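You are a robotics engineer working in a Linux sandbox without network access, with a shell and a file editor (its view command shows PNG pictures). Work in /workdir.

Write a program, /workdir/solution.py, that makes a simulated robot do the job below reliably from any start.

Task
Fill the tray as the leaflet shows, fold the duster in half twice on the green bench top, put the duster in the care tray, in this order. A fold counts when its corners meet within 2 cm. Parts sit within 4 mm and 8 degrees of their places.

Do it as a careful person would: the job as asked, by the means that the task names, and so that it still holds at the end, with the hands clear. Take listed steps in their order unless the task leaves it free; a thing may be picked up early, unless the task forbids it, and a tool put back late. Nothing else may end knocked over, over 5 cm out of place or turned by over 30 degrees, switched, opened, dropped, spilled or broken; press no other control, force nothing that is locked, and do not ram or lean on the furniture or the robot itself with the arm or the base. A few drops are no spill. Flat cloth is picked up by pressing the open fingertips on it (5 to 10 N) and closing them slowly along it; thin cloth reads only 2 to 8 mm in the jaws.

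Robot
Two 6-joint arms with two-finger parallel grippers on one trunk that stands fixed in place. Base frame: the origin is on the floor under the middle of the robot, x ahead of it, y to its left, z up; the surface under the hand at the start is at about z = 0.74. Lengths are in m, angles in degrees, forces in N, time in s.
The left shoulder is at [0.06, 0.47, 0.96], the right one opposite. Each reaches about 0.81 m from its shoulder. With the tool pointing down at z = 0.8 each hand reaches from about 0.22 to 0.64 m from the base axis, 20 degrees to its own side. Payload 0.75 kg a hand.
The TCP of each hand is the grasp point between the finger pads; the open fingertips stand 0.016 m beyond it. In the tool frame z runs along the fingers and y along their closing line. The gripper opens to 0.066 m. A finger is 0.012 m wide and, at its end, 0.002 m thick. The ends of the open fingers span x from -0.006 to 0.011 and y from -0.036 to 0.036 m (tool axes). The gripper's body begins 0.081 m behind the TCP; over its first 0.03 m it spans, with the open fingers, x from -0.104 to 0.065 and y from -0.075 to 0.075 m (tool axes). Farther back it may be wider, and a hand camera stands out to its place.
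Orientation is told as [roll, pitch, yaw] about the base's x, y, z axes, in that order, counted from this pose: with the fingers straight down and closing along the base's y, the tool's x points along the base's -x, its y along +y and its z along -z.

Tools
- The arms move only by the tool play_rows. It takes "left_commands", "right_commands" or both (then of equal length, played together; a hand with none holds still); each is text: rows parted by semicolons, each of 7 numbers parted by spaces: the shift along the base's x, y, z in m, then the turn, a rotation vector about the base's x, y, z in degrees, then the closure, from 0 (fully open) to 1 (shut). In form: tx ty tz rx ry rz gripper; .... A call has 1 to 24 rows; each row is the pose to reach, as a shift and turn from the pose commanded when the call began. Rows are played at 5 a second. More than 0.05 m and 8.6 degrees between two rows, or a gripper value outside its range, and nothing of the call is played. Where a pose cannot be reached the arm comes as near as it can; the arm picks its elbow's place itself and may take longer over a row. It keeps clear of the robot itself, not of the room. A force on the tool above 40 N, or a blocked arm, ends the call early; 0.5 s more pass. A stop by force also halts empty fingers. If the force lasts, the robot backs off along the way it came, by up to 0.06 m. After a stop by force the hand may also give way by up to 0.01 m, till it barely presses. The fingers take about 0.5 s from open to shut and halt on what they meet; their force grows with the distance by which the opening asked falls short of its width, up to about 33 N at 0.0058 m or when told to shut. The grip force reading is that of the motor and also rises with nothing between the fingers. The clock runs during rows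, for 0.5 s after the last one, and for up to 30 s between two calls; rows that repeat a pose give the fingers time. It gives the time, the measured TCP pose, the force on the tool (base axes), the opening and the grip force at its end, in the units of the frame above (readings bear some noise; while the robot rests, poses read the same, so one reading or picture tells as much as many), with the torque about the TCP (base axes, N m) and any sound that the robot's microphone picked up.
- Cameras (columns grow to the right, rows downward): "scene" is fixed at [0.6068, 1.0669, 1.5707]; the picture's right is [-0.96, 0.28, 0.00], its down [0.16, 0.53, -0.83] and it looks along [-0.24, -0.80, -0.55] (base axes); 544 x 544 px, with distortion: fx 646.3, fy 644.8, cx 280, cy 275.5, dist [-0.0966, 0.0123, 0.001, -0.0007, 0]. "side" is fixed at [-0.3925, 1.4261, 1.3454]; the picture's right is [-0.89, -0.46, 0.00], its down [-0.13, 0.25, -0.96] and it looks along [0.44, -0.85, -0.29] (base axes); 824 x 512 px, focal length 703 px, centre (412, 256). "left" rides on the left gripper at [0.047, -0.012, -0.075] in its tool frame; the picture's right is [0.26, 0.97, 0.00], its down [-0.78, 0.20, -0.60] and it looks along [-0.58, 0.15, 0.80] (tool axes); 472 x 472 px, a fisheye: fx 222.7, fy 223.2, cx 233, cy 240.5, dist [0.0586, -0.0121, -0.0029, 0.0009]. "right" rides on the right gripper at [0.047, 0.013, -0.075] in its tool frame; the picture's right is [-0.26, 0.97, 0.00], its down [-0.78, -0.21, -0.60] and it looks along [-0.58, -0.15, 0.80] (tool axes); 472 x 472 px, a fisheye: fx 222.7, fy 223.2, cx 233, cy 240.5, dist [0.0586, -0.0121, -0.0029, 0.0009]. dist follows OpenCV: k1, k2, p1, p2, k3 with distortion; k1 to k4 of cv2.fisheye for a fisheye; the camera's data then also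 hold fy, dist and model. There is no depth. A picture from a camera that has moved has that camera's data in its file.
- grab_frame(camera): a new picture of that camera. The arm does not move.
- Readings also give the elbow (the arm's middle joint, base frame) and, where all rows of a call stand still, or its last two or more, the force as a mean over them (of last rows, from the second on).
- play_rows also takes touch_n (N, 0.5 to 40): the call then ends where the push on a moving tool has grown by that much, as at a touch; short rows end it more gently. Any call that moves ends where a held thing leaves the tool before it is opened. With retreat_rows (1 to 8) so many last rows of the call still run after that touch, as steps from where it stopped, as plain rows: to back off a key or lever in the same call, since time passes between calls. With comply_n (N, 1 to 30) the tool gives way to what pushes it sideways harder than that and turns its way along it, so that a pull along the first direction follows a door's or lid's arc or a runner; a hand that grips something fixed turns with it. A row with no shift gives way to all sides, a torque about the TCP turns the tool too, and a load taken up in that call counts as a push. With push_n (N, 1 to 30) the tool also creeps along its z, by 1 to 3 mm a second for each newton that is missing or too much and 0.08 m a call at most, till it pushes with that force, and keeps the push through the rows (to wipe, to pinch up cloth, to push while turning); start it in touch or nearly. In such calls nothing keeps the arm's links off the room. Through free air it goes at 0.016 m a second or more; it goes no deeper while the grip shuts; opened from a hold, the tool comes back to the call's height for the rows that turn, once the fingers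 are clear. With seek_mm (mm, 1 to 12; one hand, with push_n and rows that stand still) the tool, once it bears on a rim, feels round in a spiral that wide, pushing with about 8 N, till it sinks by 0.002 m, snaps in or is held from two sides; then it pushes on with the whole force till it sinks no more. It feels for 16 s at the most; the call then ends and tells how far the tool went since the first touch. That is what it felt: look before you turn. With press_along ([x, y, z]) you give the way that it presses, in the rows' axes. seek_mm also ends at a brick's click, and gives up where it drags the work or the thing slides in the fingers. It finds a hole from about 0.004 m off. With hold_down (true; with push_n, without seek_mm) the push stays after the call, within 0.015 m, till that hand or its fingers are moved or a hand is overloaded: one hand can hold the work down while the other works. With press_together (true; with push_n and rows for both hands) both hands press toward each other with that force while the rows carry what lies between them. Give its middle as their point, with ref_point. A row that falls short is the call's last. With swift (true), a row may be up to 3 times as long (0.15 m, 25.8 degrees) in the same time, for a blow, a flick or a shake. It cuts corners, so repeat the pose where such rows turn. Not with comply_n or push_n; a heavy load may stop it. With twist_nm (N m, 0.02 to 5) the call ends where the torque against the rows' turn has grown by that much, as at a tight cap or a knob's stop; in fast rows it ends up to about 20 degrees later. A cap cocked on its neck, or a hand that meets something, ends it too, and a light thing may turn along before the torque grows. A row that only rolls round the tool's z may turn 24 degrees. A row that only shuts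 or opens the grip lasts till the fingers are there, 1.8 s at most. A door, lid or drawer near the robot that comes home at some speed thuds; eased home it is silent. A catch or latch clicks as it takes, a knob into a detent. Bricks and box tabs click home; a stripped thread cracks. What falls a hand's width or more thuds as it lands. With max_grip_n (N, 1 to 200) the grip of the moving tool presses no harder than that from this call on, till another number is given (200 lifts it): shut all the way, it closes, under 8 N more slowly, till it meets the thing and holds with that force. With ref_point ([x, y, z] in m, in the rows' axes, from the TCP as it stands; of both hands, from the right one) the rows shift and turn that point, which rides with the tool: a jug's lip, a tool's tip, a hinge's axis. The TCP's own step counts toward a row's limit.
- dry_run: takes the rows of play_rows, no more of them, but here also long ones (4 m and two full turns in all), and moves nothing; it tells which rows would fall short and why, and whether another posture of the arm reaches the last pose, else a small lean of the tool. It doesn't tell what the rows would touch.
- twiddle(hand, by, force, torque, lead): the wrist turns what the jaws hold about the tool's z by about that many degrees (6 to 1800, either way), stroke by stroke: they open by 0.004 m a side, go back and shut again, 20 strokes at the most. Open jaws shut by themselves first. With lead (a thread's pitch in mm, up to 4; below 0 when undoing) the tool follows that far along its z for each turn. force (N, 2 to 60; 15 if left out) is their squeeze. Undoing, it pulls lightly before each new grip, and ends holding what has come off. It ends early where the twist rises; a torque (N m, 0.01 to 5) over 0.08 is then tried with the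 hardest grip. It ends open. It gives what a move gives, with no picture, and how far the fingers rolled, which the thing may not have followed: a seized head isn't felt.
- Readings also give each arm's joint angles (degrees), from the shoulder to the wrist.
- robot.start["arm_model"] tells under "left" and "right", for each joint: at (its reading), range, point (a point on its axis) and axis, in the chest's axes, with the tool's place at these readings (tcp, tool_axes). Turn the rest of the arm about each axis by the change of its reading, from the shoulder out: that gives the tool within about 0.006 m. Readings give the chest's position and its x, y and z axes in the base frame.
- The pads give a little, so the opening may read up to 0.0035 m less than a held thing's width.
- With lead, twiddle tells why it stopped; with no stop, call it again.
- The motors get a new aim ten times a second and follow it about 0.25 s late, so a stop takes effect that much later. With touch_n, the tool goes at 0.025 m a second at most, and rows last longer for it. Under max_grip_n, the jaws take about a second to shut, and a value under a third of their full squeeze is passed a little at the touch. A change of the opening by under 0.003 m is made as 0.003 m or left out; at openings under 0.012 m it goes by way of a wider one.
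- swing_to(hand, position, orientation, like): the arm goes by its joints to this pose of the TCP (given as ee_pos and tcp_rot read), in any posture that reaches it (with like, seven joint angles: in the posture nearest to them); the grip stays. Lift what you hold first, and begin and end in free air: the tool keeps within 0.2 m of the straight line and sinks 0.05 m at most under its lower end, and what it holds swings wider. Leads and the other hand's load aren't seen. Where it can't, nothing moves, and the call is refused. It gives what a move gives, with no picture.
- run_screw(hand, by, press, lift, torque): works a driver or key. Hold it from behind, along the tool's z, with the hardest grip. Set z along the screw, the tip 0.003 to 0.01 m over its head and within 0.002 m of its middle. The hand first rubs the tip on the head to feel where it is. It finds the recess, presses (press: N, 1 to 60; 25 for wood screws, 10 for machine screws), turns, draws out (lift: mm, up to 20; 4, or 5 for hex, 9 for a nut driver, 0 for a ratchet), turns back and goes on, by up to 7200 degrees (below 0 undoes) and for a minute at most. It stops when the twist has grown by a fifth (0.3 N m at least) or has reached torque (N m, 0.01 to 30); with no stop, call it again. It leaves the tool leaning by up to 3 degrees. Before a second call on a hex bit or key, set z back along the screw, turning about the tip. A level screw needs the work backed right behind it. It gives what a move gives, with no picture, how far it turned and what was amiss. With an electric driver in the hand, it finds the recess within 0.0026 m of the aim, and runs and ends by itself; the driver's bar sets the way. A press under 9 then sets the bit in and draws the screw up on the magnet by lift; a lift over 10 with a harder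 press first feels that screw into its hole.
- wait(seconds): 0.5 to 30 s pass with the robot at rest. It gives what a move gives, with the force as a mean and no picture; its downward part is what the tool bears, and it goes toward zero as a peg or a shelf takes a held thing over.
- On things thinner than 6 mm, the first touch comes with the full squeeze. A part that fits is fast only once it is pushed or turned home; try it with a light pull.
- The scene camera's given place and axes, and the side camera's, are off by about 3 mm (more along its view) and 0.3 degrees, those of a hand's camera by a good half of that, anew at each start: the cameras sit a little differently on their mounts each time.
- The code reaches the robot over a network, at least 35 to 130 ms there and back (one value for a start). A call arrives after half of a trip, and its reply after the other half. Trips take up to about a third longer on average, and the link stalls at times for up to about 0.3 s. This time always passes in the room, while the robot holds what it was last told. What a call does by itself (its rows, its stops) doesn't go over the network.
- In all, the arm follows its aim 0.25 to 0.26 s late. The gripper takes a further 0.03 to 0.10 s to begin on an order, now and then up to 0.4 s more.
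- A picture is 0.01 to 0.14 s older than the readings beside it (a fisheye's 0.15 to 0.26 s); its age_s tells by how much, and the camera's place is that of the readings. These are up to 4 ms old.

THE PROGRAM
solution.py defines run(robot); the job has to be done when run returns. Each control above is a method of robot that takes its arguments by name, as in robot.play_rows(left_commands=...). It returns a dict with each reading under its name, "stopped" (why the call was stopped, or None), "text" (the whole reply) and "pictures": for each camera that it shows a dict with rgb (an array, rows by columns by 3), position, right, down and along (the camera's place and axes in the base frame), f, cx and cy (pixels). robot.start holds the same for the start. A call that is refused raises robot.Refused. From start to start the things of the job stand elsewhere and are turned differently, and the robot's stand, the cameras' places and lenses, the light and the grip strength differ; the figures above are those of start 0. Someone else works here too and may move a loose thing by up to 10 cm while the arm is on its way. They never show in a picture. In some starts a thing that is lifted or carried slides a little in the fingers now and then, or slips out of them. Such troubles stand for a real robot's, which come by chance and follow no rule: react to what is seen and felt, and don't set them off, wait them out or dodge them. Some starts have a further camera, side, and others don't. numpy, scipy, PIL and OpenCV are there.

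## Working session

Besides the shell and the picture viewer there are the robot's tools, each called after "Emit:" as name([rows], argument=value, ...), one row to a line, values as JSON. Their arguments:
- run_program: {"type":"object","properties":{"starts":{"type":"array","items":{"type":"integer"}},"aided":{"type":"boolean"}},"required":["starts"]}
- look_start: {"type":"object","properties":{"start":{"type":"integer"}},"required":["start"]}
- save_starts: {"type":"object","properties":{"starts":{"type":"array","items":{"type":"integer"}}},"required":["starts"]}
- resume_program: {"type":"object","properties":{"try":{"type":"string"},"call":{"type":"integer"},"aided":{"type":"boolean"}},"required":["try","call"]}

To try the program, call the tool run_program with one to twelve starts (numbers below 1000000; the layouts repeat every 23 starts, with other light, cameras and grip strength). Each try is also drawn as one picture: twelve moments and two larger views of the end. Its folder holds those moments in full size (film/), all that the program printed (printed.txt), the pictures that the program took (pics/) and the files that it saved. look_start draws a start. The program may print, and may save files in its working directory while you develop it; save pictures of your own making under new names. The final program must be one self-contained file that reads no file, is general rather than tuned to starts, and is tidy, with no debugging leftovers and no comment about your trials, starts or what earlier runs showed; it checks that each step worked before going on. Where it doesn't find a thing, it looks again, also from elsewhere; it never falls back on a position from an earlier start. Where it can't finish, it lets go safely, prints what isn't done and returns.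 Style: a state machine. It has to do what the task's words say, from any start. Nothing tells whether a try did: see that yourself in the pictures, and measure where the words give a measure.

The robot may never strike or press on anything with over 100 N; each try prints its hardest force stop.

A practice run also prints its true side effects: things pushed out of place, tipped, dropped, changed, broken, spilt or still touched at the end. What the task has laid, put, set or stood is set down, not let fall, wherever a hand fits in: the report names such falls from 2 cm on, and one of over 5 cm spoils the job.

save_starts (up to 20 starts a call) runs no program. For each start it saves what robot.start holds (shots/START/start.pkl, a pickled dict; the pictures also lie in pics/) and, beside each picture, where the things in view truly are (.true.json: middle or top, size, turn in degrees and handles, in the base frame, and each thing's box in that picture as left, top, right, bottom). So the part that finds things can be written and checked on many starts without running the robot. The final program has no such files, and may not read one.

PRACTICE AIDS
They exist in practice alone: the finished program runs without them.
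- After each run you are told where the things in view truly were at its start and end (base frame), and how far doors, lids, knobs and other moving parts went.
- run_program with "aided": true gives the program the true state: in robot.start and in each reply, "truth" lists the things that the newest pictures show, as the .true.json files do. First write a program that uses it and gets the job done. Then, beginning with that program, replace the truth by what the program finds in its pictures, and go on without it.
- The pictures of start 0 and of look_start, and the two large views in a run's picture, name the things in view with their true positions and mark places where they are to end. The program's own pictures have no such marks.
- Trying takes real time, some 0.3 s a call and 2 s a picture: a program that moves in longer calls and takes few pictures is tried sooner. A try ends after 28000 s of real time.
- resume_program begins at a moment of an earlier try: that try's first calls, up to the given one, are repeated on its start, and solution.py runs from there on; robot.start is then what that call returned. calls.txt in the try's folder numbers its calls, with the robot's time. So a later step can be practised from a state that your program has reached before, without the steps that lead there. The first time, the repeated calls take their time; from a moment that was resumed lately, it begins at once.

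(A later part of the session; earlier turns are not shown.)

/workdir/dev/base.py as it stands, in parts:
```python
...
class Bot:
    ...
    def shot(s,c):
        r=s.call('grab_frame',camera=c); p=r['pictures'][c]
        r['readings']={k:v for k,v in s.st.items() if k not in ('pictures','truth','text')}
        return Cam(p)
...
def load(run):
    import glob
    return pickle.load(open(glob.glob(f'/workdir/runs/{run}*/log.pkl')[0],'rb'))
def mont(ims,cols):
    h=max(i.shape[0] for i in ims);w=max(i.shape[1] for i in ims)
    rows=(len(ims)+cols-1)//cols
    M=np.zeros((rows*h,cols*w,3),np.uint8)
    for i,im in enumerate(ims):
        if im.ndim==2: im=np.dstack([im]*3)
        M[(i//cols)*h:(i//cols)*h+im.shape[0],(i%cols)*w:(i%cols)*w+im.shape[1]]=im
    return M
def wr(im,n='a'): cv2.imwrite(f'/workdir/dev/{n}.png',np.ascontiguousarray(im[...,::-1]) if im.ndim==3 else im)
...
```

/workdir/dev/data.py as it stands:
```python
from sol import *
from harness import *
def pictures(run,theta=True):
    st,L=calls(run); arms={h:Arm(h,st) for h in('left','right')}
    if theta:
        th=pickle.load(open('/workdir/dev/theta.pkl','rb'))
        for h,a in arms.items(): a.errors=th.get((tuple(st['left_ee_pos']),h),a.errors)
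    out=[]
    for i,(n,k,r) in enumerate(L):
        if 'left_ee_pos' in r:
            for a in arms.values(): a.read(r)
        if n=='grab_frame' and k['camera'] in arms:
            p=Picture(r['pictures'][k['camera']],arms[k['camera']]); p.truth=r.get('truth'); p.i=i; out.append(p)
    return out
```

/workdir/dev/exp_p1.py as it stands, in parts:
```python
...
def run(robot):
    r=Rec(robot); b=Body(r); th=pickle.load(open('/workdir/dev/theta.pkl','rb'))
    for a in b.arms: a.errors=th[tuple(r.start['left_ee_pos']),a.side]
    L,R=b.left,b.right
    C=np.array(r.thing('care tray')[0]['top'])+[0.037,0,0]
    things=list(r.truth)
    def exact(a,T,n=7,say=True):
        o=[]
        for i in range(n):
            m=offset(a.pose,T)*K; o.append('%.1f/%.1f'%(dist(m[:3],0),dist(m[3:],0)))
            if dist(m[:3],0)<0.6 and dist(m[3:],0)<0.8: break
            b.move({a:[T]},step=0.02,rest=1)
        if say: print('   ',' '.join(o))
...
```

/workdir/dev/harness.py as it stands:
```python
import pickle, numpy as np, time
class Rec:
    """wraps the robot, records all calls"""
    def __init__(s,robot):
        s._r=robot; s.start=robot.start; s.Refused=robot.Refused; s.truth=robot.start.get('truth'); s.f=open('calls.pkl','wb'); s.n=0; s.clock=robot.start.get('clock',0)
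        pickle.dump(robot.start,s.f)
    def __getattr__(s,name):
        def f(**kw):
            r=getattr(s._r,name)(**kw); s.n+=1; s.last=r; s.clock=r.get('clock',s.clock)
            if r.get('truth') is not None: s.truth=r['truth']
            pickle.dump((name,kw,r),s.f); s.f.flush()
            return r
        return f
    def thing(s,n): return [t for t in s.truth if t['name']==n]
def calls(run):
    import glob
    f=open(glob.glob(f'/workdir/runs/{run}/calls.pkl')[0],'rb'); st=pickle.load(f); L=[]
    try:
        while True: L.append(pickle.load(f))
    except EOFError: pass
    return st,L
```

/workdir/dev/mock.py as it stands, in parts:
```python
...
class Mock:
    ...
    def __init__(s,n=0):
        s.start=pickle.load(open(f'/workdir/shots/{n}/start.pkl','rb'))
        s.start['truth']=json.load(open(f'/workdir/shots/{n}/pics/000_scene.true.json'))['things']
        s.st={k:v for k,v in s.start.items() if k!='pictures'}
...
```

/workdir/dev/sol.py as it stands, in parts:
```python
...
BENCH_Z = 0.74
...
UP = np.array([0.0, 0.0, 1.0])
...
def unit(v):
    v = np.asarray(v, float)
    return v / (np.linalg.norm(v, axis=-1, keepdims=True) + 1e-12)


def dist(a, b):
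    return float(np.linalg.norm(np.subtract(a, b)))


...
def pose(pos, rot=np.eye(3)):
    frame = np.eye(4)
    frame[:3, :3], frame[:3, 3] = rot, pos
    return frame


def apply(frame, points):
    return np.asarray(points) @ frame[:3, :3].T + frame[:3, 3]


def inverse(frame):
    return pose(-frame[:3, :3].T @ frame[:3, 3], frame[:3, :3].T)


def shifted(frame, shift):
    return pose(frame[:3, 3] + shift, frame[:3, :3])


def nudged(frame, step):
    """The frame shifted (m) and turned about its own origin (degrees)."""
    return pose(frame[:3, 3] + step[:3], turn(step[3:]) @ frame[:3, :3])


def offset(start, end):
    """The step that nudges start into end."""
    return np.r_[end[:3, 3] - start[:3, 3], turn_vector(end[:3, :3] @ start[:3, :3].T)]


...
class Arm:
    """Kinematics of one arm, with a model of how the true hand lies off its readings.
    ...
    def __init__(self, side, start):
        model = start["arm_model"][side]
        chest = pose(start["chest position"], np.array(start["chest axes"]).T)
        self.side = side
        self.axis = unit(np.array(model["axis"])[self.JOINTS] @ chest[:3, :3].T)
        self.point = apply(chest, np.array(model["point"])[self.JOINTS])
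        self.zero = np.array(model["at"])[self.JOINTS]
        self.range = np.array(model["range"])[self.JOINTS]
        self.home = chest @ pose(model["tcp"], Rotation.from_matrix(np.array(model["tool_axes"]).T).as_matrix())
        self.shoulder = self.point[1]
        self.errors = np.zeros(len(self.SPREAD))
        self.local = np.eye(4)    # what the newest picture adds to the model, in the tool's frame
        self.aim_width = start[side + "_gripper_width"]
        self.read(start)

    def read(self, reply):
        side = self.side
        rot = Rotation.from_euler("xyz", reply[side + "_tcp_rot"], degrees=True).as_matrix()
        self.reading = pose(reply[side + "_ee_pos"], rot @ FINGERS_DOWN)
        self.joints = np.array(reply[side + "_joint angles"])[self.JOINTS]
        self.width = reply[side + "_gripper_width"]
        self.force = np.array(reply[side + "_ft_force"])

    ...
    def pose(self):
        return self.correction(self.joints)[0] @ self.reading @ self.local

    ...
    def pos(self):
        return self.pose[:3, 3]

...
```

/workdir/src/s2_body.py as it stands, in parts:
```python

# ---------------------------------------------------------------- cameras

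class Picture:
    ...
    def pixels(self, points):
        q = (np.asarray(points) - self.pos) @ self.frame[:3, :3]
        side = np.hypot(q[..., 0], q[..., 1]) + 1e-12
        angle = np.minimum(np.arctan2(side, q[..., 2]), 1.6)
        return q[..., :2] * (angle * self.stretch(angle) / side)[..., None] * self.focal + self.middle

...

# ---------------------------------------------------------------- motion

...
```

View /workdir/dev/a.png

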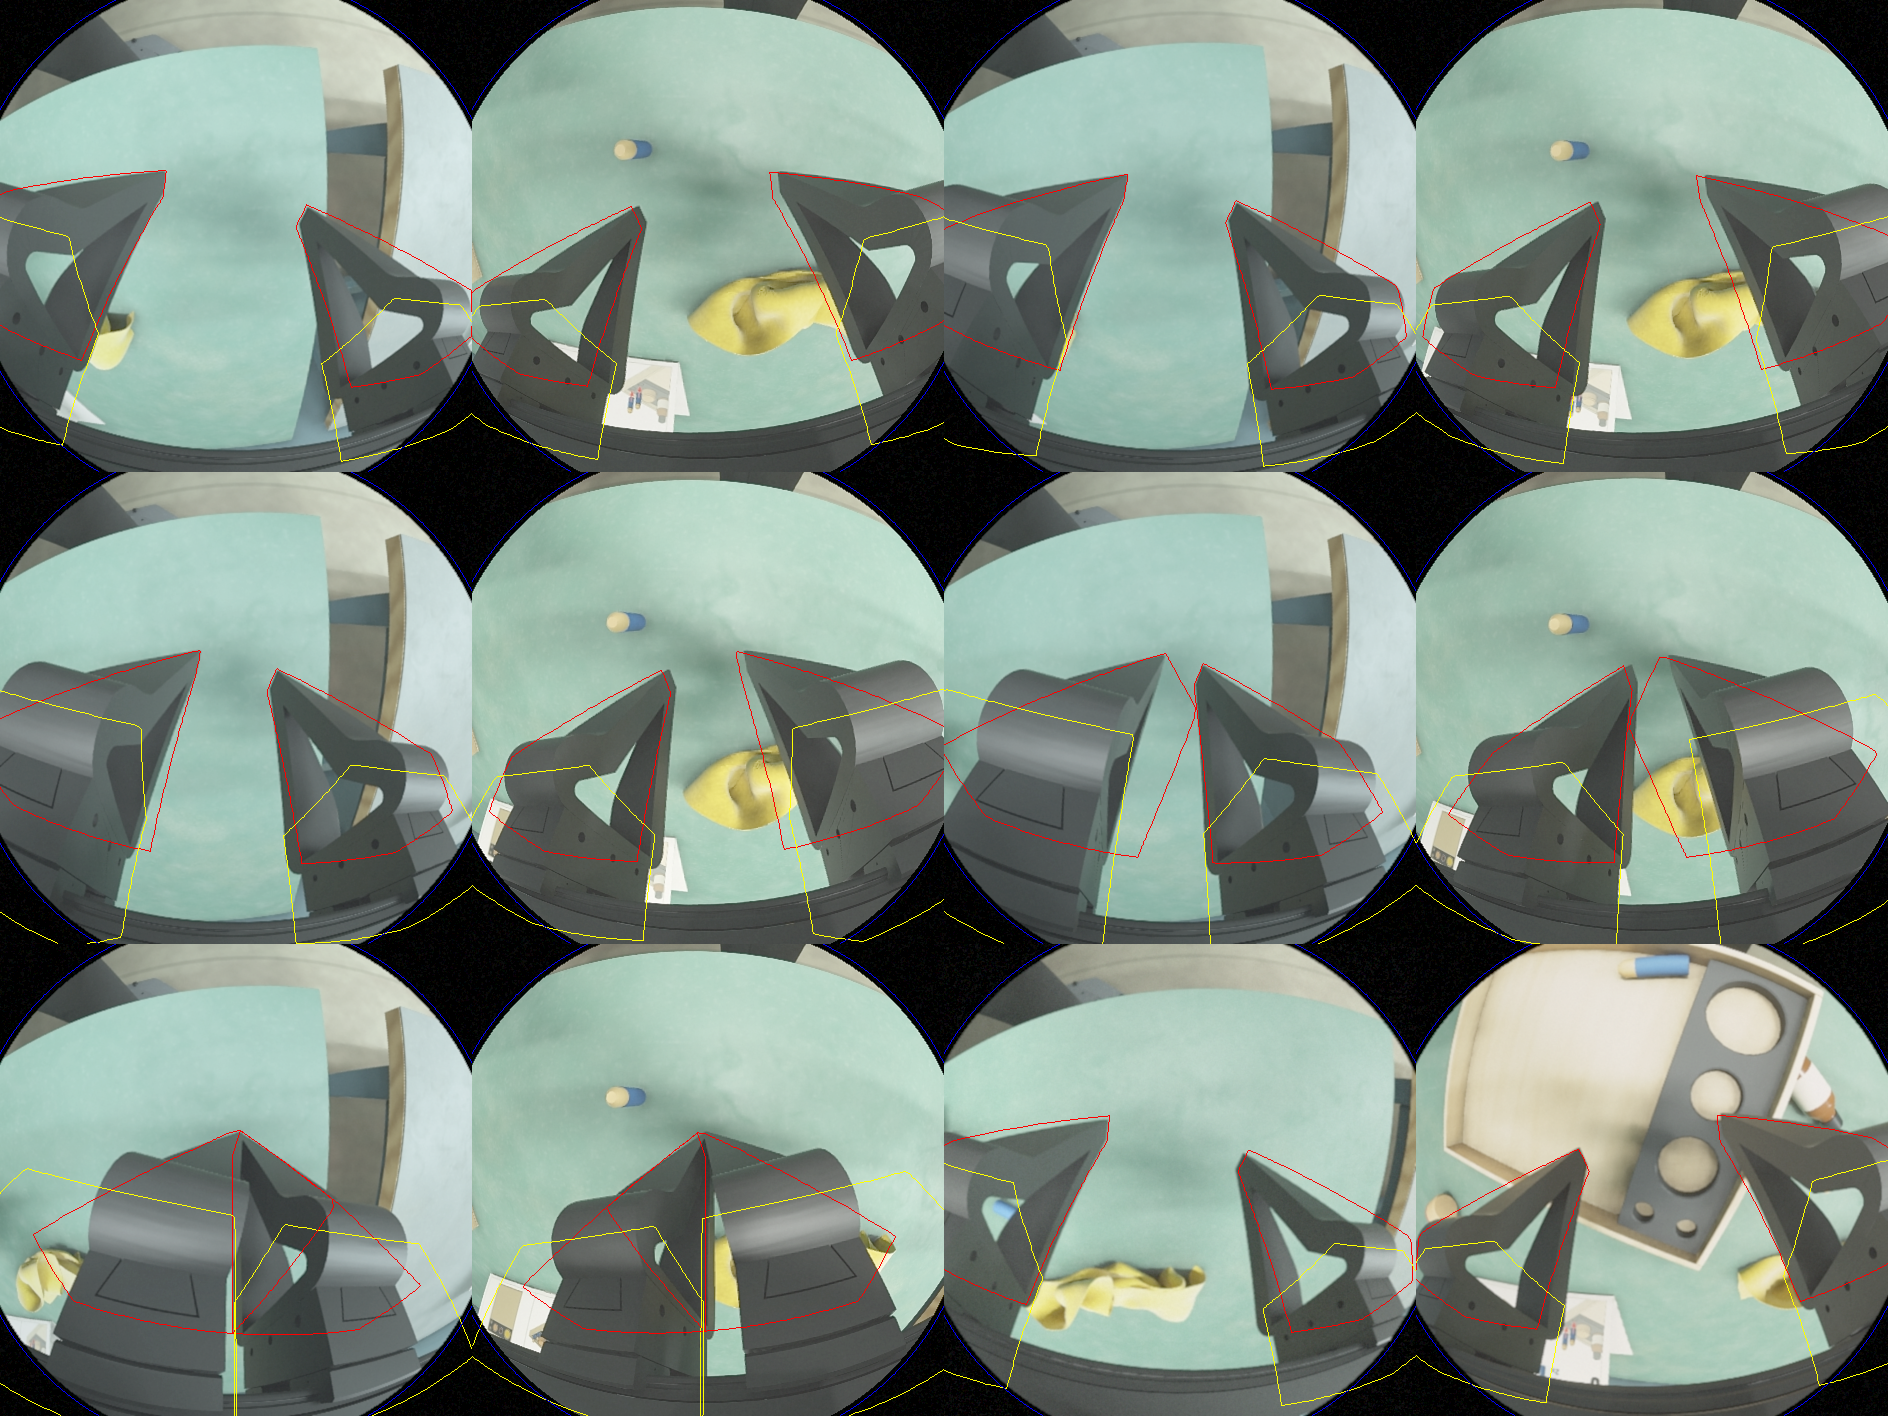

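```bash
cd /workdir/dev; cat > t7.py <<'E'
from data import *
from base import wr,mont
P=[p for run in ('009_start0','009_start3','009_start10') for p in pictures(run)]
ims=[]
for n in ('wax tin','cork sanding block','filler stick','oil bottle'):
    V=[]
    for p in P:
        for t in p.truth:
            if t['name']==n and t['tilt']<2:
                C=np.array(t['centre']); u=p.pixels(C); d=C-p.pos
                if 100<u[0]<370 and u[1]<260 and p.width>0.04: V.append((np.linalg.norm(d),p,C))
    V.sort(key=lambda v:v[0])
    for d,p,C in [V[0],V[2],V[5],V[7]]:
        f=unit((C-p.pos)*[1,1,0]); s=np.array([f[1],-f[0],0]); z=(C-p.pos)/d; up=np.cross(s,z)
        S=0.042 if n!='filler stick' else 0.03
        U,W=np.meshgrid(np.linspace(-S,S,420),np.linspace(S,-S,420))
        uv=p.pixels(C+U[...,None]*s+W[...,None]*up).astype(np.float32)
        im=cv2.remap(p.rgb,uv[...,0],uv[...,1],cv2.INTER_CUBIC); im=np.uint8(255*(im/255)**0.7); ims.append(im)
wr(mont(ims,4))
E
python3 t7.py
```

```text
(no output)
```

View /workdir/dev/a.png

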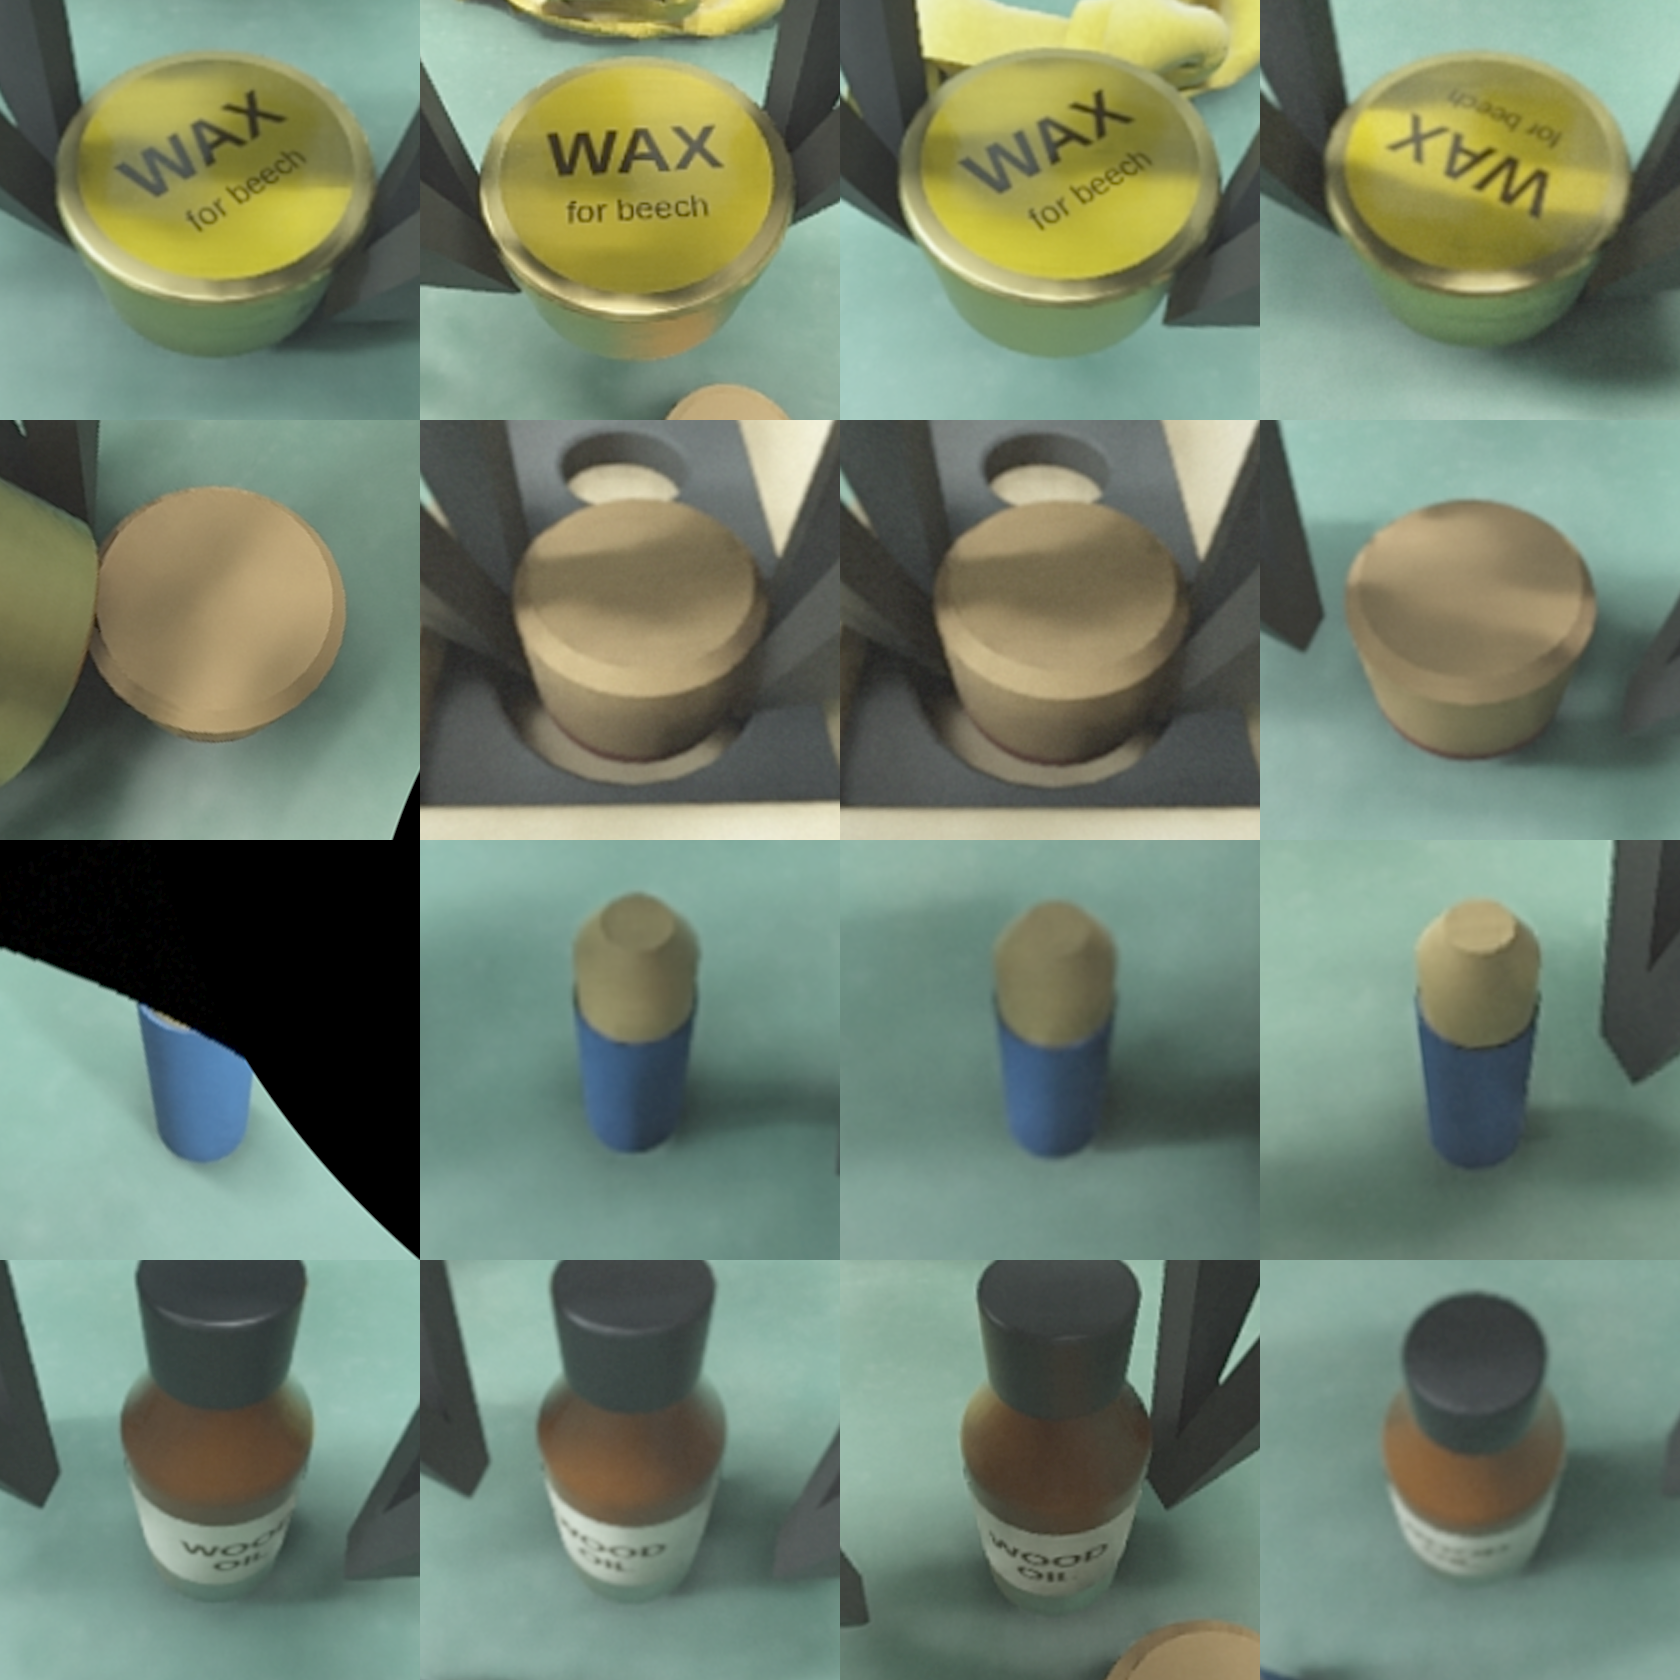

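```bash
cd /workdir/src; cat > s1b_shapes.py <<'E'


# ---------------------------------------------------------------- what things look like

# A colour is log(R/G), log(B/G) and log(G), counted from the bench's. Each surface takes on those between two ends.
COLOURS = {
    "bench": ((-0.03, 0.0, -0.6), (0.03, 0.0, 0.2)),
    "cloth": ((0.35, -1.0, -0.6), (0.25, -0.35, 0.35)),
    "lid": ((0.35, -1.1, -0.3), (0.25, 0.0, 0.4)),
    "brass": ((0.35, -0.5, -0.5), (0.25, -0.1, 0.4)),
    "mirror": ((0.03, -0.2, -0.3), (0.3, -0.6, -0.7)),
    "cork": ((0.5, -0.4, -0.8), (0.35, -0.15, 0.3)),
    "wax": ((0.3, -0.4, -0.5), (0.35, -0.15, 0.3)),
    "blue": ((-0.35, 0.6, -1.0), (-0.15, 0.4, -0.3)),
    "amber": ((1.0, -0.6, -0.7), (0.4, -0.2, -1.0)),
    "label": ((0.1, 0.0, -0.5), (0.25, 0.0, 0.3)),
    "glass": ((0.0, 0.0, -0.5), (0.5, -0.2, -1.3)),
    "black": ((0.15, 0.1, -1.6), (0.25, 0.1, -0.7)),
    "wood": ((0.45, -0.3, -0.7), (0.3, -0.1, 0.3)),
}
COLOUR_SPREAD = np.array([0.07, 0.08, 0.3], np.float32)
COLOUR_ENDS = np.array(list(COLOURS.values()), np.float32) / COLOUR_SPREAD
COLOUR = {name: index for index, name in enumerate(COLOURS)}
ANY = -1


def likeness(tones, colour):
    """From 0 to 1: how well these tones fit a surface (an index, or an array of them)."""
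    first, span = COLOUR_ENDS[colour, 0], COLOUR_ENDS[colour, 1] - COLOUR_ENDS[colour, 0]
    rest = tones / COLOUR_SPREAD - first
    share = np.clip((rest * span).sum(-1) / (span * span).sum(-1), 0, 1)
    return 1 / (1 + (((rest - share[..., None] * span) ** 2).sum(-1) / 3) ** 2)


class Edges:
    """Points on a thing's edges: each with its tangent, a direction across, and the surfaces before and after."""

    def __init__(self, pieces):
        columns = [[np.broadcast_to(c, np.shape(piece[0])[:2 if i < 3 else 1]) for i, c in enumerate(piece)] for piece in pieces]
        self.points, self.tangents, self.across, self.before, self.after = (np.concatenate(c) for c in zip(*columns))

    def only(self, keep):
        return Edges([(self.points[keep], self.tangents[keep], self.across[keep], self.before[keep], self.after[keep])])

    def moved(self, frame):
        rot = frame[:3, :3].T
        return Edges([(apply(frame, self.points), self.tangents @ rot, self.across @ rot, self.before, self.after)])


def straight(start, end, across, before, after, count):
    share = (np.arange(count)[:, None] + 0.5) / count
    return np.add(start, share * np.subtract(end, start)), unit(np.subtract(end, start)), np.array(across, float), before, after


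def circle(count):
    angle = (np.arange(count) + 0.5) * 2 * np.pi / count
    return np.stack([np.cos(angle), np.sin(angle), 0 * angle], axis=1)


class Round:
    """A turned part. Its profile runs from the foot up, in mm: height, radius and the surface from there on."""

    def __init__(self, name, profile, key, grip):
        self.name = name
        self.z, self.r = np.array([[0, 0]] + [ring[:2] for ring in profile] + [[profile[-1][0], 0]]).T / 1000
        self.colours = [COLOUR[ring[2]] for ring in profile[:1] + profile]
        self.height, self.radius = self.z[-1], self.r.max()
        self.key_colour, self.key_height = COLOUR[key[0]], key[1]
        self.grip = grip          # the TCP's height over the foot when the part is held

    def hull(self):
        return np.concatenate([circle(16) * r + UP * z for z, r in zip(self.z, self.r)])

    def edges(self, eye):
        radial = circle(40)
        tangent = np.cross(UP, radial)
        rise, flare = np.diff(self.z), np.diff(self.r)
        normals = unit(radial * rise[:, None, None] - UP * flare[:, None, None])
        rings = radial * self.r[:, None, None] + UP * self.z[:, None, None]
        facing = ((eye - rings[:-1]) * normals).sum(-1)
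        pieces = []
        for i in range(1, len(self.z) - 1):
            lower, upper = facing[i - 1] > 0, facing[i] > 0
            rim = lower != upper
            colours = np.where(lower, self.colours[i - 1], self.colours[i])
            pieces.append((rings[i, rim], tangent[rim], unit(normals[i - 1] + normals[i])[rim], colours[rim], ANY))
            if self.colours[i - 1] != self.colours[i]:
                paint = (facing[i - 1] > 0.1 * dist(eye, 0)) & (facing[i] > 0.1 * dist(eye, 0))
                pieces.append((rings[i, paint], tangent[paint], unit(rings[i + 1] - rings[i])[paint],
                               self.colours[i - 1], self.colours[i]))
            for j in np.flatnonzero(upper != np.roll(upper, 1)):
                share = facing[i, j] / (facing[i, j] - facing[i, j - 1])
                ends = rings[i:i + 2, j] * (1 - share) + rings[i:i + 2, j - 1] * share
                pieces.append(straight(*ends, normals[i, j], self.colours[i], ANY, int(rise[i] / 0.0025)))
        edges = Edges(pieces)
        way = edges.points[:, None] + unit(eye - edges.points)[:, None] * np.arange(0.002, 0.08, 0.003)[:, None]
        inside = np.hypot(way[..., 0], way[..., 1]) < np.interp(way[..., 2], self.z[1:-1], self.r[1:-1], 0, 0) - 0.0003
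        return edges.only(~inside.any(axis=1))


TIN = Round("wax tin", [(0, 25.5, "mirror"), (22, 25.5, "mirror"), (22.1, 26.5, "mirror"), (29.5, 26.5, "brass"),
                        (31, 25, "brass"), (31.01, 22.5, "lid")], ("lid", 0.031), 0.022)
BOTTLE = Round("oil bottle", [(0, 17, "glass"), (12, 17, "label"), (42, 17, "amber"), (52, 17, "amber"), (66, 8, "amber"),
                              (66.1, 10.5, "black"), (84, 10.5, "black")], ("amber", 0.057), 0.046)
CORK = Round("cork block", [(0, 22, "cork"), (31, 22, "cork"), (34, 19, "cork")], ("cork", 0.030), 0.025)
STICK = Round("filler stick", [(0, 8, "blue"), (36, 8, "wax"), (36.1, 7.5, "wax"), (45, 7.5, "wax"), (52, 4, "wax")],
              ("blue", 0.020), 0.040)
PARTS = (TIN, BOTTLE, CORK, STICK)


class Tray:
    """The care tray, about the middle of its underside; the insert lies at its +x end."""

    name = "care tray"
    HALF = np.array([0.152, 0.116])
    HEIGHT, WALL, FLOOR = 0.030, 0.006, 0.004
    INSERT_FROM, INSERT_TOP = 0.072, 0.016
    PLAY = 0.0013
    # The leaflet's steps in their order: the part, its pocket, and the yaw at which the fingers have room there.
    POCKETS = [(TIN, (0.109, 0.075), -45), (BOTTLE, (0.109, 0.0144), 0), (CORK, (0.109, -0.0412), 45),
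               (STICK, (0.1284, -0.0904), 0), (STICK, (0.0904, -0.0904), 0)]

    def edges(self, eye):
        wood, black, bench = COLOUR["wood"], COLOUR["black"], COLOUR["bench"]
        inner = self.HALF - self.WALL
        pieces = []
        for axis, sign in ((0, 1), (0, -1), (1, 1), (1, -1)):
            out, run = sign * np.eye(3)[axis], np.eye(3)[1 - axis]
            middle = out * self.HALF[axis] + UP * (self.HEIGHT if eye @ out < self.HALF[axis] else 0)
            pieces.append(straight(middle - run * inner[1 - axis], middle + run * inner[1 - axis], out, wood, bench, 36))
            if (axis, sign) != (0, -1):
                middle = out * inner[axis] + UP * (self.INSERT_TOP if eye @ out < inner[axis] else self.HEIGHT)
                first = self.INSERT_FROM + 0.004 if axis else -inner[1]
                pieces.append(straight(middle + run * first, middle + run * inner[1 - axis], out, black, wood, 12 if axis else 36))
        front = np.array([self.INSERT_FROM, 0, self.FLOOR if eye[0] < self.INSERT_FROM else self.INSERT_TOP])
        pieces.append(straight(front - [0, inner[1], 0], front + [0, inner[1], 0], [-1, 0, 0], black, wood, 36))
        for part, place, _ in self.POCKETS:
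            radius = part.radius + self.PLAY
            radial = circle(int(radius * 1400))
            for level, other, sign in ((self.INSERT_TOP, self.FLOOR, 1), (self.FLOOR, self.INSERT_TOP, -1)):
                points = radial * radius + [*place, level]
                behind = points + (eye - points) * (other - level) / (eye[2] - level)
                seen = np.linalg.norm(behind[:, :2] - place, axis=1) < radius - 0.0005
                pieces.append((points[seen], np.cross(UP, radial)[seen], -radial[seen], black, wood))
        return Edges(pieces)


class BenchEdge:
    """The bench top's edge toward the robot; it runs along y."""

    name = "bench"

    def edges(self, eye):
        return Edges([straight([0, -0.6, 0], [0, 0.5, 0], [-1, 0, 0], COLOUR["bench"], ANY, 110)])


class Fingers:
    """The fingers at an opening, in the tool's frame."""

    WEDGE = np.array([[-0.002, 0, 0.016], [0.009, 0, 0.016], [0.008, 0.004, 0.016], [0.036, 0, -0.06],
                      [-0.002, 0, -0.06], [0.02, 0.035, -0.06], [-0.002, 0.035, -0.06]])
    KNUCKLE = np.array([[x, y, z] for x, z in ((-0.02, -0.05), (0.019, -0.036), (0.032, -0.05), (0.034, -0.068), (-0.02, -0.08))
                        for y in (0.003, 0.038)])

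    def __init__(self, width):
        self.width = width

    def both(self, points):
        return [(points + [0, self.width / 2, 0]) * [1, side, 1] for side in (1, -1)]

    def edges(self, eye):
        pieces = []
        for wedge, side in zip(self.both(self.WEDGE), (1, -1)):
            for start, end, share, across in ((0, 4, 0.5, [-1, -side, 0]), (2, 5, 0.3, [1, side, 0]), (0, 1, 1, [0, -side, 1])):
                last = wedge[start] + share * (wedge[end] - wedge[start])
                pieces.append(straight(wedge[start], last, across, COLOUR["black"], ANY, 6 if share == 1 else 16))
        return Edges(pieces)


TRAY, BENCH = Tray(), BenchEdge()
E
python3 - <<'E'
s=open('/workdir/src/s2_body.py').read()
a=s.index('# ---------------------------------------------------------------- cameras'); b=s.index('# ---------------------------------------------------------------- motion')
cam='''# ---------------------------------------------------------------- pictures

def sample(image, pixels):
    flat = np.asarray(pixels, np.float32).reshape(len(pixels), -1, 2)
    return cv2.remap(image, flat, None, cv2.INTER_LINEAR).reshape(pixels.shape[:-1] + image.shape[2:])


class Fit:
    """A thing's pose as a picture shows it. root and rest are the picture's evidence: |root @ step - rest| is least."""

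    def __init__(self, shape, frame, root, rest, found, share):
        self.shape, self.frame, self.root, self.rest, self.found, self.share = shape, frame, root, rest, found, share
        self.pos = frame[:3, 3]

    def good(self, share=0.55, found=20):
        return self.share >= share and self.found >= found


class Picture:
    """A fisheye picture of a hand camera. Its frame has x to the right, y down and z along the view."""

    def __init__(self, shot, arm):
        self.rgb = shot["rgb"].astype(np.float32)
        self.focal = np.array([shot["f"], shot["fy"]])
        self.middle = np.array([shot["cx"], shot["cy"]])
        self.bend = np.array(shot["dist"], float)
        axes = Rotation.from_matrix(np.array([shot["right"], shot["down"], shot["along"]]).T).as_matrix()
        self.mount = shifted(inverse(arm.reading) @ pose(shot["position"], axes), arm.camera_shift)
        self.arm, self.reading, self.joints, self.width = arm, arm.reading, arm.joints, arm.width
        self.place(arm.pose)
        self.tones = self.colour_tones()
        self.maps = {}
        self.open = np.zeros(self.rgb.shape[:2], np.uint8)
        cv2.circle(self.open, tuple(self.middle.astype(int)), int(1.15 * self.focal[0]), 1, -1)
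        self.open[int(0.88 * len(self.open)):] = self.open[:3] = self.open[:, :3] = self.open[:, -3:] = 0
        self.whole = self.open.copy()
        fingers = Fingers(self.width)
        for points in fingers.both(fingers.WEDGE) + fingers.both(fingers.KNUCKLE):
            self.hide(apply(self.hand, points))

    def colour_tones(self):
        logs = np.log(cv2.GaussianBlur(self.rgb, (0, 0), 0.8) + 8)
        tones = np.dstack([logs[..., 0] - logs[..., 1], logs[..., 2] - logs[..., 1], logs[..., 1]])
        few = tones[::4, ::4].reshape(-1, 3)
        green = few[(few[:, 0] < -0.1) & (few[:, 1] < 0.03) & (few[:, 1] > -0.35) & (few[:, 2] > 4.2)]
        if len(green) > 1500 or (self.arm.bench_tone is None and len(green)):
            self.arm.bench_tone = np.r_[np.median(green[:, :2], axis=0), np.percentile(green[:, 2], 70)].astype(np.float32)
        return tones if self.arm.bench_tone is None else tones - self.arm.bench_tone

    def like(self, colour):
        if colour not in self.maps:
            self.maps[colour] = likeness(self.tones, colour)
        return self.maps[colour]

    def place(self, hand):
        """Takes the picture as made with the TCP at this pose."""
        self.hand = hand
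        self.frame = hand @ self.mount
        self.pos = self.frame[:3, 3]

    def stretch(self, angle):
        return np.polyval(np.r_[self.bend[::-1], 1.0], angle * angle)

    def pixels(self, points):
        q = (np.asarray(points) - self.pos) @ self.frame[:3, :3]
        side = np.hypot(q[..., 0], q[..., 1]) + 1e-12
        angle = np.minimum(np.arctan2(side, q[..., 2]), 1.6)
        return q[..., :2] * (angle * self.stretch(angle) / side)[..., None] * self.focal + self.middle

    def rays(self, pixels):
        m = (np.asarray(pixels, float) - self.middle) / self.focal
        angle = radius = np.linalg.norm(m, axis=-1) + 1e-12
        for _ in range(5):
            angle = radius / self.stretch(angle)
        q = np.concatenate([m * (np.sin(angle) / radius)[..., None], np.cos(angle)[..., None]], axis=-1)
        return q @ self.frame[:3, :3].T

    def ground(self, pixels, height=0.0):
        """Where these pixels' rays are so high above the bench."""
        rays = self.rays(pixels)
        return self.pos + rays * ((BENCH_Z + height - self.pos[2]) / np.minimum(rays[..., 2], -0.05))[..., None]

    def hide(self, points):
        """Leaves out of account what the convex hull of these points covers."""
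        way = unit(points - self.pos)
        view = unit(way.mean(axis=0))
        side = unit(np.cross(view, self.frame[:3, 0] + [0, 0, 0.1]))
        flat = way @ np.array([side, np.cross(view, side)]).T / np.maximum(way @ view, 0.05)[:, None]
        hull = points[cv2.convexHull(flat.astype(np.float32), returnPoints=False)[:, 0]]
        outline = hull[:, None] + (np.roll(hull, -1, axis=0) - hull)[:, None] * np.linspace(0, 1, 8)[:, None]
        outline = [self.pixels(outline.reshape(-1, 3)).round().astype(np.int32)]
        cv2.fillPoly(self.open, outline, 0)
        cv2.polylines(self.open, outline, True, 0, 5)

    def sees(self, points):
        return sample(self.open, self.pixels(np.atleast_2d(points))) > 0

    def match(self, edges, reach, mask):
        """Looks for each edge within reach (px) of where it should be: its pixel, its normal and whether it is there."""
        pixels = self.pixels(edges.points)
        tangent = unit(self.pixels(edges.points + 1e-4 * edges.tangents) - pixels)
        normal = tangent[:, ::-1] * [1, -1]
        normal *= np.sign(((self.pixels(edges.points + 1e-4 * edges.across) - pixels) * normal).sum(1))[:, None]
        steps = np.arange(-reach - 3.5, reach + 3.6, 0.5)
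        line = pixels[:, None] + steps[:, None] * normal[:, None]
        profile = sum(sample(self.rgb, line + side * tangent[:, None]) for side in (-1, 0, 1)) / 3
        change = np.linalg.norm(profile[:, 7:-3] - profile[:, 3:-7], axis=2)
        tones, clear, steps = sample(self.tones, line), sample(mask, line) > 0, steps[5:-5]
        before, after = tones[:, :-10], tones[:, 10:]
        known = (edges.after != ANY)[:, None]
        fitting = likeness(before, edges.before[:, None]) * np.where(
            known, likeness(after, edges.after[:, None]), 1 - 0.8 * likeness(after, edges.before[:, None]))
        peak = (change >= np.roll(change, 1, axis=1)) & (change >= np.roll(change, -1, axis=1))
        score = np.minimum(change, 20 + 0.2 * change) * (0.15 + fitting) * peak * clear[:, 5:-5] * np.exp(-0.5 * (steps / reach) ** 2)
        best = score[:, 2:-2].argmax(axis=1) + 2
        rows, near = np.arange(len(best))[:, None], best[:, None] + np.arange(-2, 3)
        weight = change[rows, near] - change[rows, near].min(axis=1, keepdims=True) + 1e-6
        shift = (weight * steps[near]).sum(axis=1) / weight.sum(axis=1)
        return pixels + shift[:, None] * normal, normal, score[rows[:, 0], best] > 3.5

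    def fit(self, shape, guess, spread, reaches=(4, 3, 2), mask=None):
        """Lays the shape's edges on the picture's. spread: how far off the guess may be, in its own axes."""
        mask = self.open if mask is None else mask
        frame, spread = guess, np.array(spread, float)
        prior = np.kron(np.eye(2), guess[:3, :3].T) / spread[:, None]
        for reach in reaches:
            edges = shape.edges(apply(inverse(frame), self.pos))
            edges = edges.only(sample(mask, self.pixels(apply(frame, edges.points))) > 0)
            if len(edges.points) < 10:
                break
            targets, normals, there = self.match(edges.moved(frame), reach, mask)
            if there.sum() < 8:
                break
            own, targets, normals = edges.points[there], targets[there], normals[there]
            for _ in range(3):
                points = apply(frame, own)
                moved = self.pixels(points + 1e-5 * np.vstack([np.zeros(3), np.eye(3)])[:, None])
                miss = ((targets - moved[0]) * normals).sum(axis=1)
                slope = ((moved[1:] - moved[0]) * normals).sum(axis=2).T / 1e-5
                slope = np.hstack([slope, np.radians(np.cross(points - frame[:3, 3], slope))])
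                weight = 1 / np.sqrt(1 + (3 * miss / reach) ** 2) / (0.12 * np.sqrt(len(miss)))
                step = np.linalg.lstsq(np.vstack([slope * weight[:, None], prior]),
                                       np.r_[miss * weight, prior @ offset(frame, guess)], rcond=None)[0]
                frame, miss = nudged(frame, step), miss - slope @ step
        else:
            basis, root = np.linalg.qr(slope * weight[:, None])
            found = int((np.abs(miss) < 1.0).sum())
            return Fit(shape, frame, root, basis.T @ (miss * weight), found, found / len(there))
        return Fit(shape, guess, np.zeros((6, 6)), np.zeros(6), 0, 0.0)

    def rate(self, shape, frame, shifts, margin):
        """How well the colours on both sides of its edges suit the shape at each of these shifts."""
        edges = shape.edges(apply(inverse(frame), self.pos)).moved(frame)
        edges = edges.only(slice(None, None, len(edges.points) // 60 + 1))
        across = unit(np.cross(edges.tangents, edges.points - self.pos))
        across *= margin * np.sign((across * edges.across).sum(axis=1))[:, None]
        first, second = (self.pixels(edges.points + side * across + shifts[:, None]) for side in (-1, 1))
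        before, after = sample(self.tones, first), sample(self.tones, second)
        beyond = np.maximum(likeness(after, COLOUR["bench"]), 0.5 - 0.5 * likeness(after, edges.before))
        suits = likeness(before, edges.before) * np.where(edges.after == ANY, beyond, likeness(after, edges.after))
        clear = (sample(self.open, first) > 0) & (sample(self.open, second) > 0)
        return (suits * clear).sum(axis=1) / (0.75 * clear.sum(axis=1) + 0.25 * len(across))


'''
open('/workdir/src/s2_body.py','w').write(s[:a]+cam+s[b:])
s=open('/workdir/src/s1_core.py').read()
s=s.replace('''        self.aim_width = start''','''        self.camera_shift = np.zeros(3)
        self.bench_tone = None    # the bench's colour in this hand's camera
        self.aim_width = start''')
open('/workdir/src/s1_core.py','w').write(s)
E
cd /workdir/dev; cat > build.sh <<'E'
#!/bin/sh
cd /workdir/src; cat $(LC_ALL=C ls s*.py) > /workdir/dev/sol.py
E
./build.sh; cat > t8.py <<'E'
from data import *
from base import wr,mont
import sol
np.set_printoptions(precision=2,suppress=True,linewidth=200)
def start_pics(n):
    st=pickle.load(open(f'/workdir/shots/{n}/start.pkl','rb'))
    return [Picture(st['pictures'][h],Arm(h,st)) for h in('left','right')]
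P=[p for n in range(40) for p in start_pics(n)]
def run():
    S=[];R=[];F=[]
    for p in P:
        sh=Fingers(p.width); f=p.fit(sh,p.hand,[0.003]*3+[0.01]*3,(10,6,3,2),p.whole); F.append(f)
        S.append(apply(inverse(p.hand),f.pos)*1000)
        e=sh.edges(0).moved(f.frame); t,n,ok=p.match(e,2,p.whole); m=((t-p.pixels(e.points))*n).sum(1); m[~ok]=np.nan; R.append(m)
    return np.array(S),np.array(R),F
S,R,F=run()
for k in(0,1):
    print(np.median(S[k::2],0),S[k::2].std(0)); print(np.nanmedian(R[k::2],0)); print(np.isnan(R[k::2]).mean(0))
print(np.array([f.share for f in F]))
ims=[]
for p,f in list(zip(P,F))[:8]:
    im=cv2.resize(np.uint8(p.rgb),None,fx=2,fy=2,interpolation=cv2.INTER_CUBIC); im[cv2.resize(p.open,None,fx=2,fy=2)==0,0]+=20
    for u in p.pixels(f.shape.edges(0).moved(f.frame).points): cv2.circle(im,tuple(np.int32((u*2+.5)*8)),8,(255,0,0),-1,cv2.LINE_AA,3)
    ims.append(im[250:650])
wr(mont(ims,2))
E
python3 t8.py 2>&1 | grep -v Warn
```

```text
  print(np.median(S[k::2],0),S[k::2].std(0)); print(np.nanmedian(R[k::2],0)); print(np.isnan(R[k::2]).mean(0))
[-0.05 -0.16  0.78] [1.45 1.14 1.92]
[-0.09  0.46  1.15  1.72  2.    0.61  1.08  2.02  2.52  2.24   nan   nan -0.92   nan   nan   nan -0.82 -0.71 -0.52 -0.32 -0.22 -0.1   0.08  0.26  0.36  0.58  0.71  0.83  1.06  1.17  1.27  1.59 -0.09
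  0.01 -0.01  0.02 -0.08 -0.08 -0.53 -0.32 -0.21 -0.    0.15  0.22  0.39  0.69  0.83  1.13  1.28  1.36  1.49  1.72  1.79  1.74 -0.83 -0.75 -0.68 -0.48 -0.32 -0.21 -0.06  0.09  0.21  0.33  0.57  0.73
  0.94  1.15  1.24  1.39 -0.34 -0.33 -0.31 -0.41 -0.42 -0.56]
[0.   0.   0.   0.   0.4  0.62 0.45 0.72 0.78 0.93 1.   1.   0.97 1.   1.   1.   0.   0.   0.03 0.   0.   0.   0.   0.   0.   0.03 0.05 0.03 0.03 0.03 0.03 0.07 0.   0.   0.   0.   0.   0.03 0.
 0.03 0.03 0.03 0.   0.   0.   0.   0.   0.   0.   0.07 0.17 0.3  0.45 0.53 0.   0.   0.   0.   0.   0.   0.   0.   0.   0.   0.   0.   0.   0.   0.   0.05 0.   0.   0.   0.   0.   0.  ]
[0.31 0.29 0.6 ] [1.69 1.23 1.64]
[-0.58 -0.38 -0.26 -0.13  0.05  0.24  0.42  0.69  0.82  1.06  1.23  1.44  1.56  1.66  1.75  1.75 -0.93 -0.77 -0.71 -0.53 -0.34 -0.23 -0.15  0.05  0.21  0.33  0.49  0.71  0.89  1.12  1.26  1.4  -0.39
 -0.36 -0.45 -0.56 -0.6  -0.61 -0.08  0.58  1.18  1.73  1.77  0.61  1.33  2.15  1.33  0.72   nan   nan   nan -0.11   nan -2.21 -0.74 -0.67 -0.53 -0.34 -0.26 -0.16 -0.01  0.19  0.26  0.38  0.66  0.72
  0.76  0.89  1.18  1.26 -0.12 -0.01 -0.    0.03  0.03 -0.07]
[0.03 0.03 0.03 0.03 0.   0.   0.   0.   0.   0.   0.   0.   0.1  0.2  0.38 0.53 0.   0.   0.   0.   0.   0.   0.   0.   0.   0.   0.   0.   0.   0.   0.   0.   0.03 0.03 0.03 0.03 0.03 0.05 0.
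 0.   0.   0.   0.42 0.6  0.57 0.78 0.85 0.95 1.   1.   1.   0.97 1.   0.97 0.   0.   0.   0.   0.   0.   0.   0.   0.   0.   0.   0.   0.   0.   0.   0.   0.   0.   0.   0.   0.   0.  ]
[0.62 0.66 0.63 0.68 0.59 0.66 0.63 0.59 0.58 0.67 0.67 0.63 0.62 0.66 0.64 0.7  0.71 0.66 0.63 0.62 0.62 0.59 0.64 0.66 0.63 0.63 0.66 0.64 0.62 0.64 0.66 0.53 0.64 0.64 0.68 0.75 0.58 0.67 0.67
 0.68 0.64 0.67 0.64 0.67 0.63 0.66 0.62 0.63 0.66 0.64 0.67 0.68 0.61 0.7  0.62 0.68 0.66 0.71 0.64 0.66 0.67 0.63 0.64 0.71 0.62 0.68 0.63 0.71 0.62 0.67 0.62 0.49 0.59 0.62 0.61 0.68 0.66 0.68
 0.57 0.67]
```

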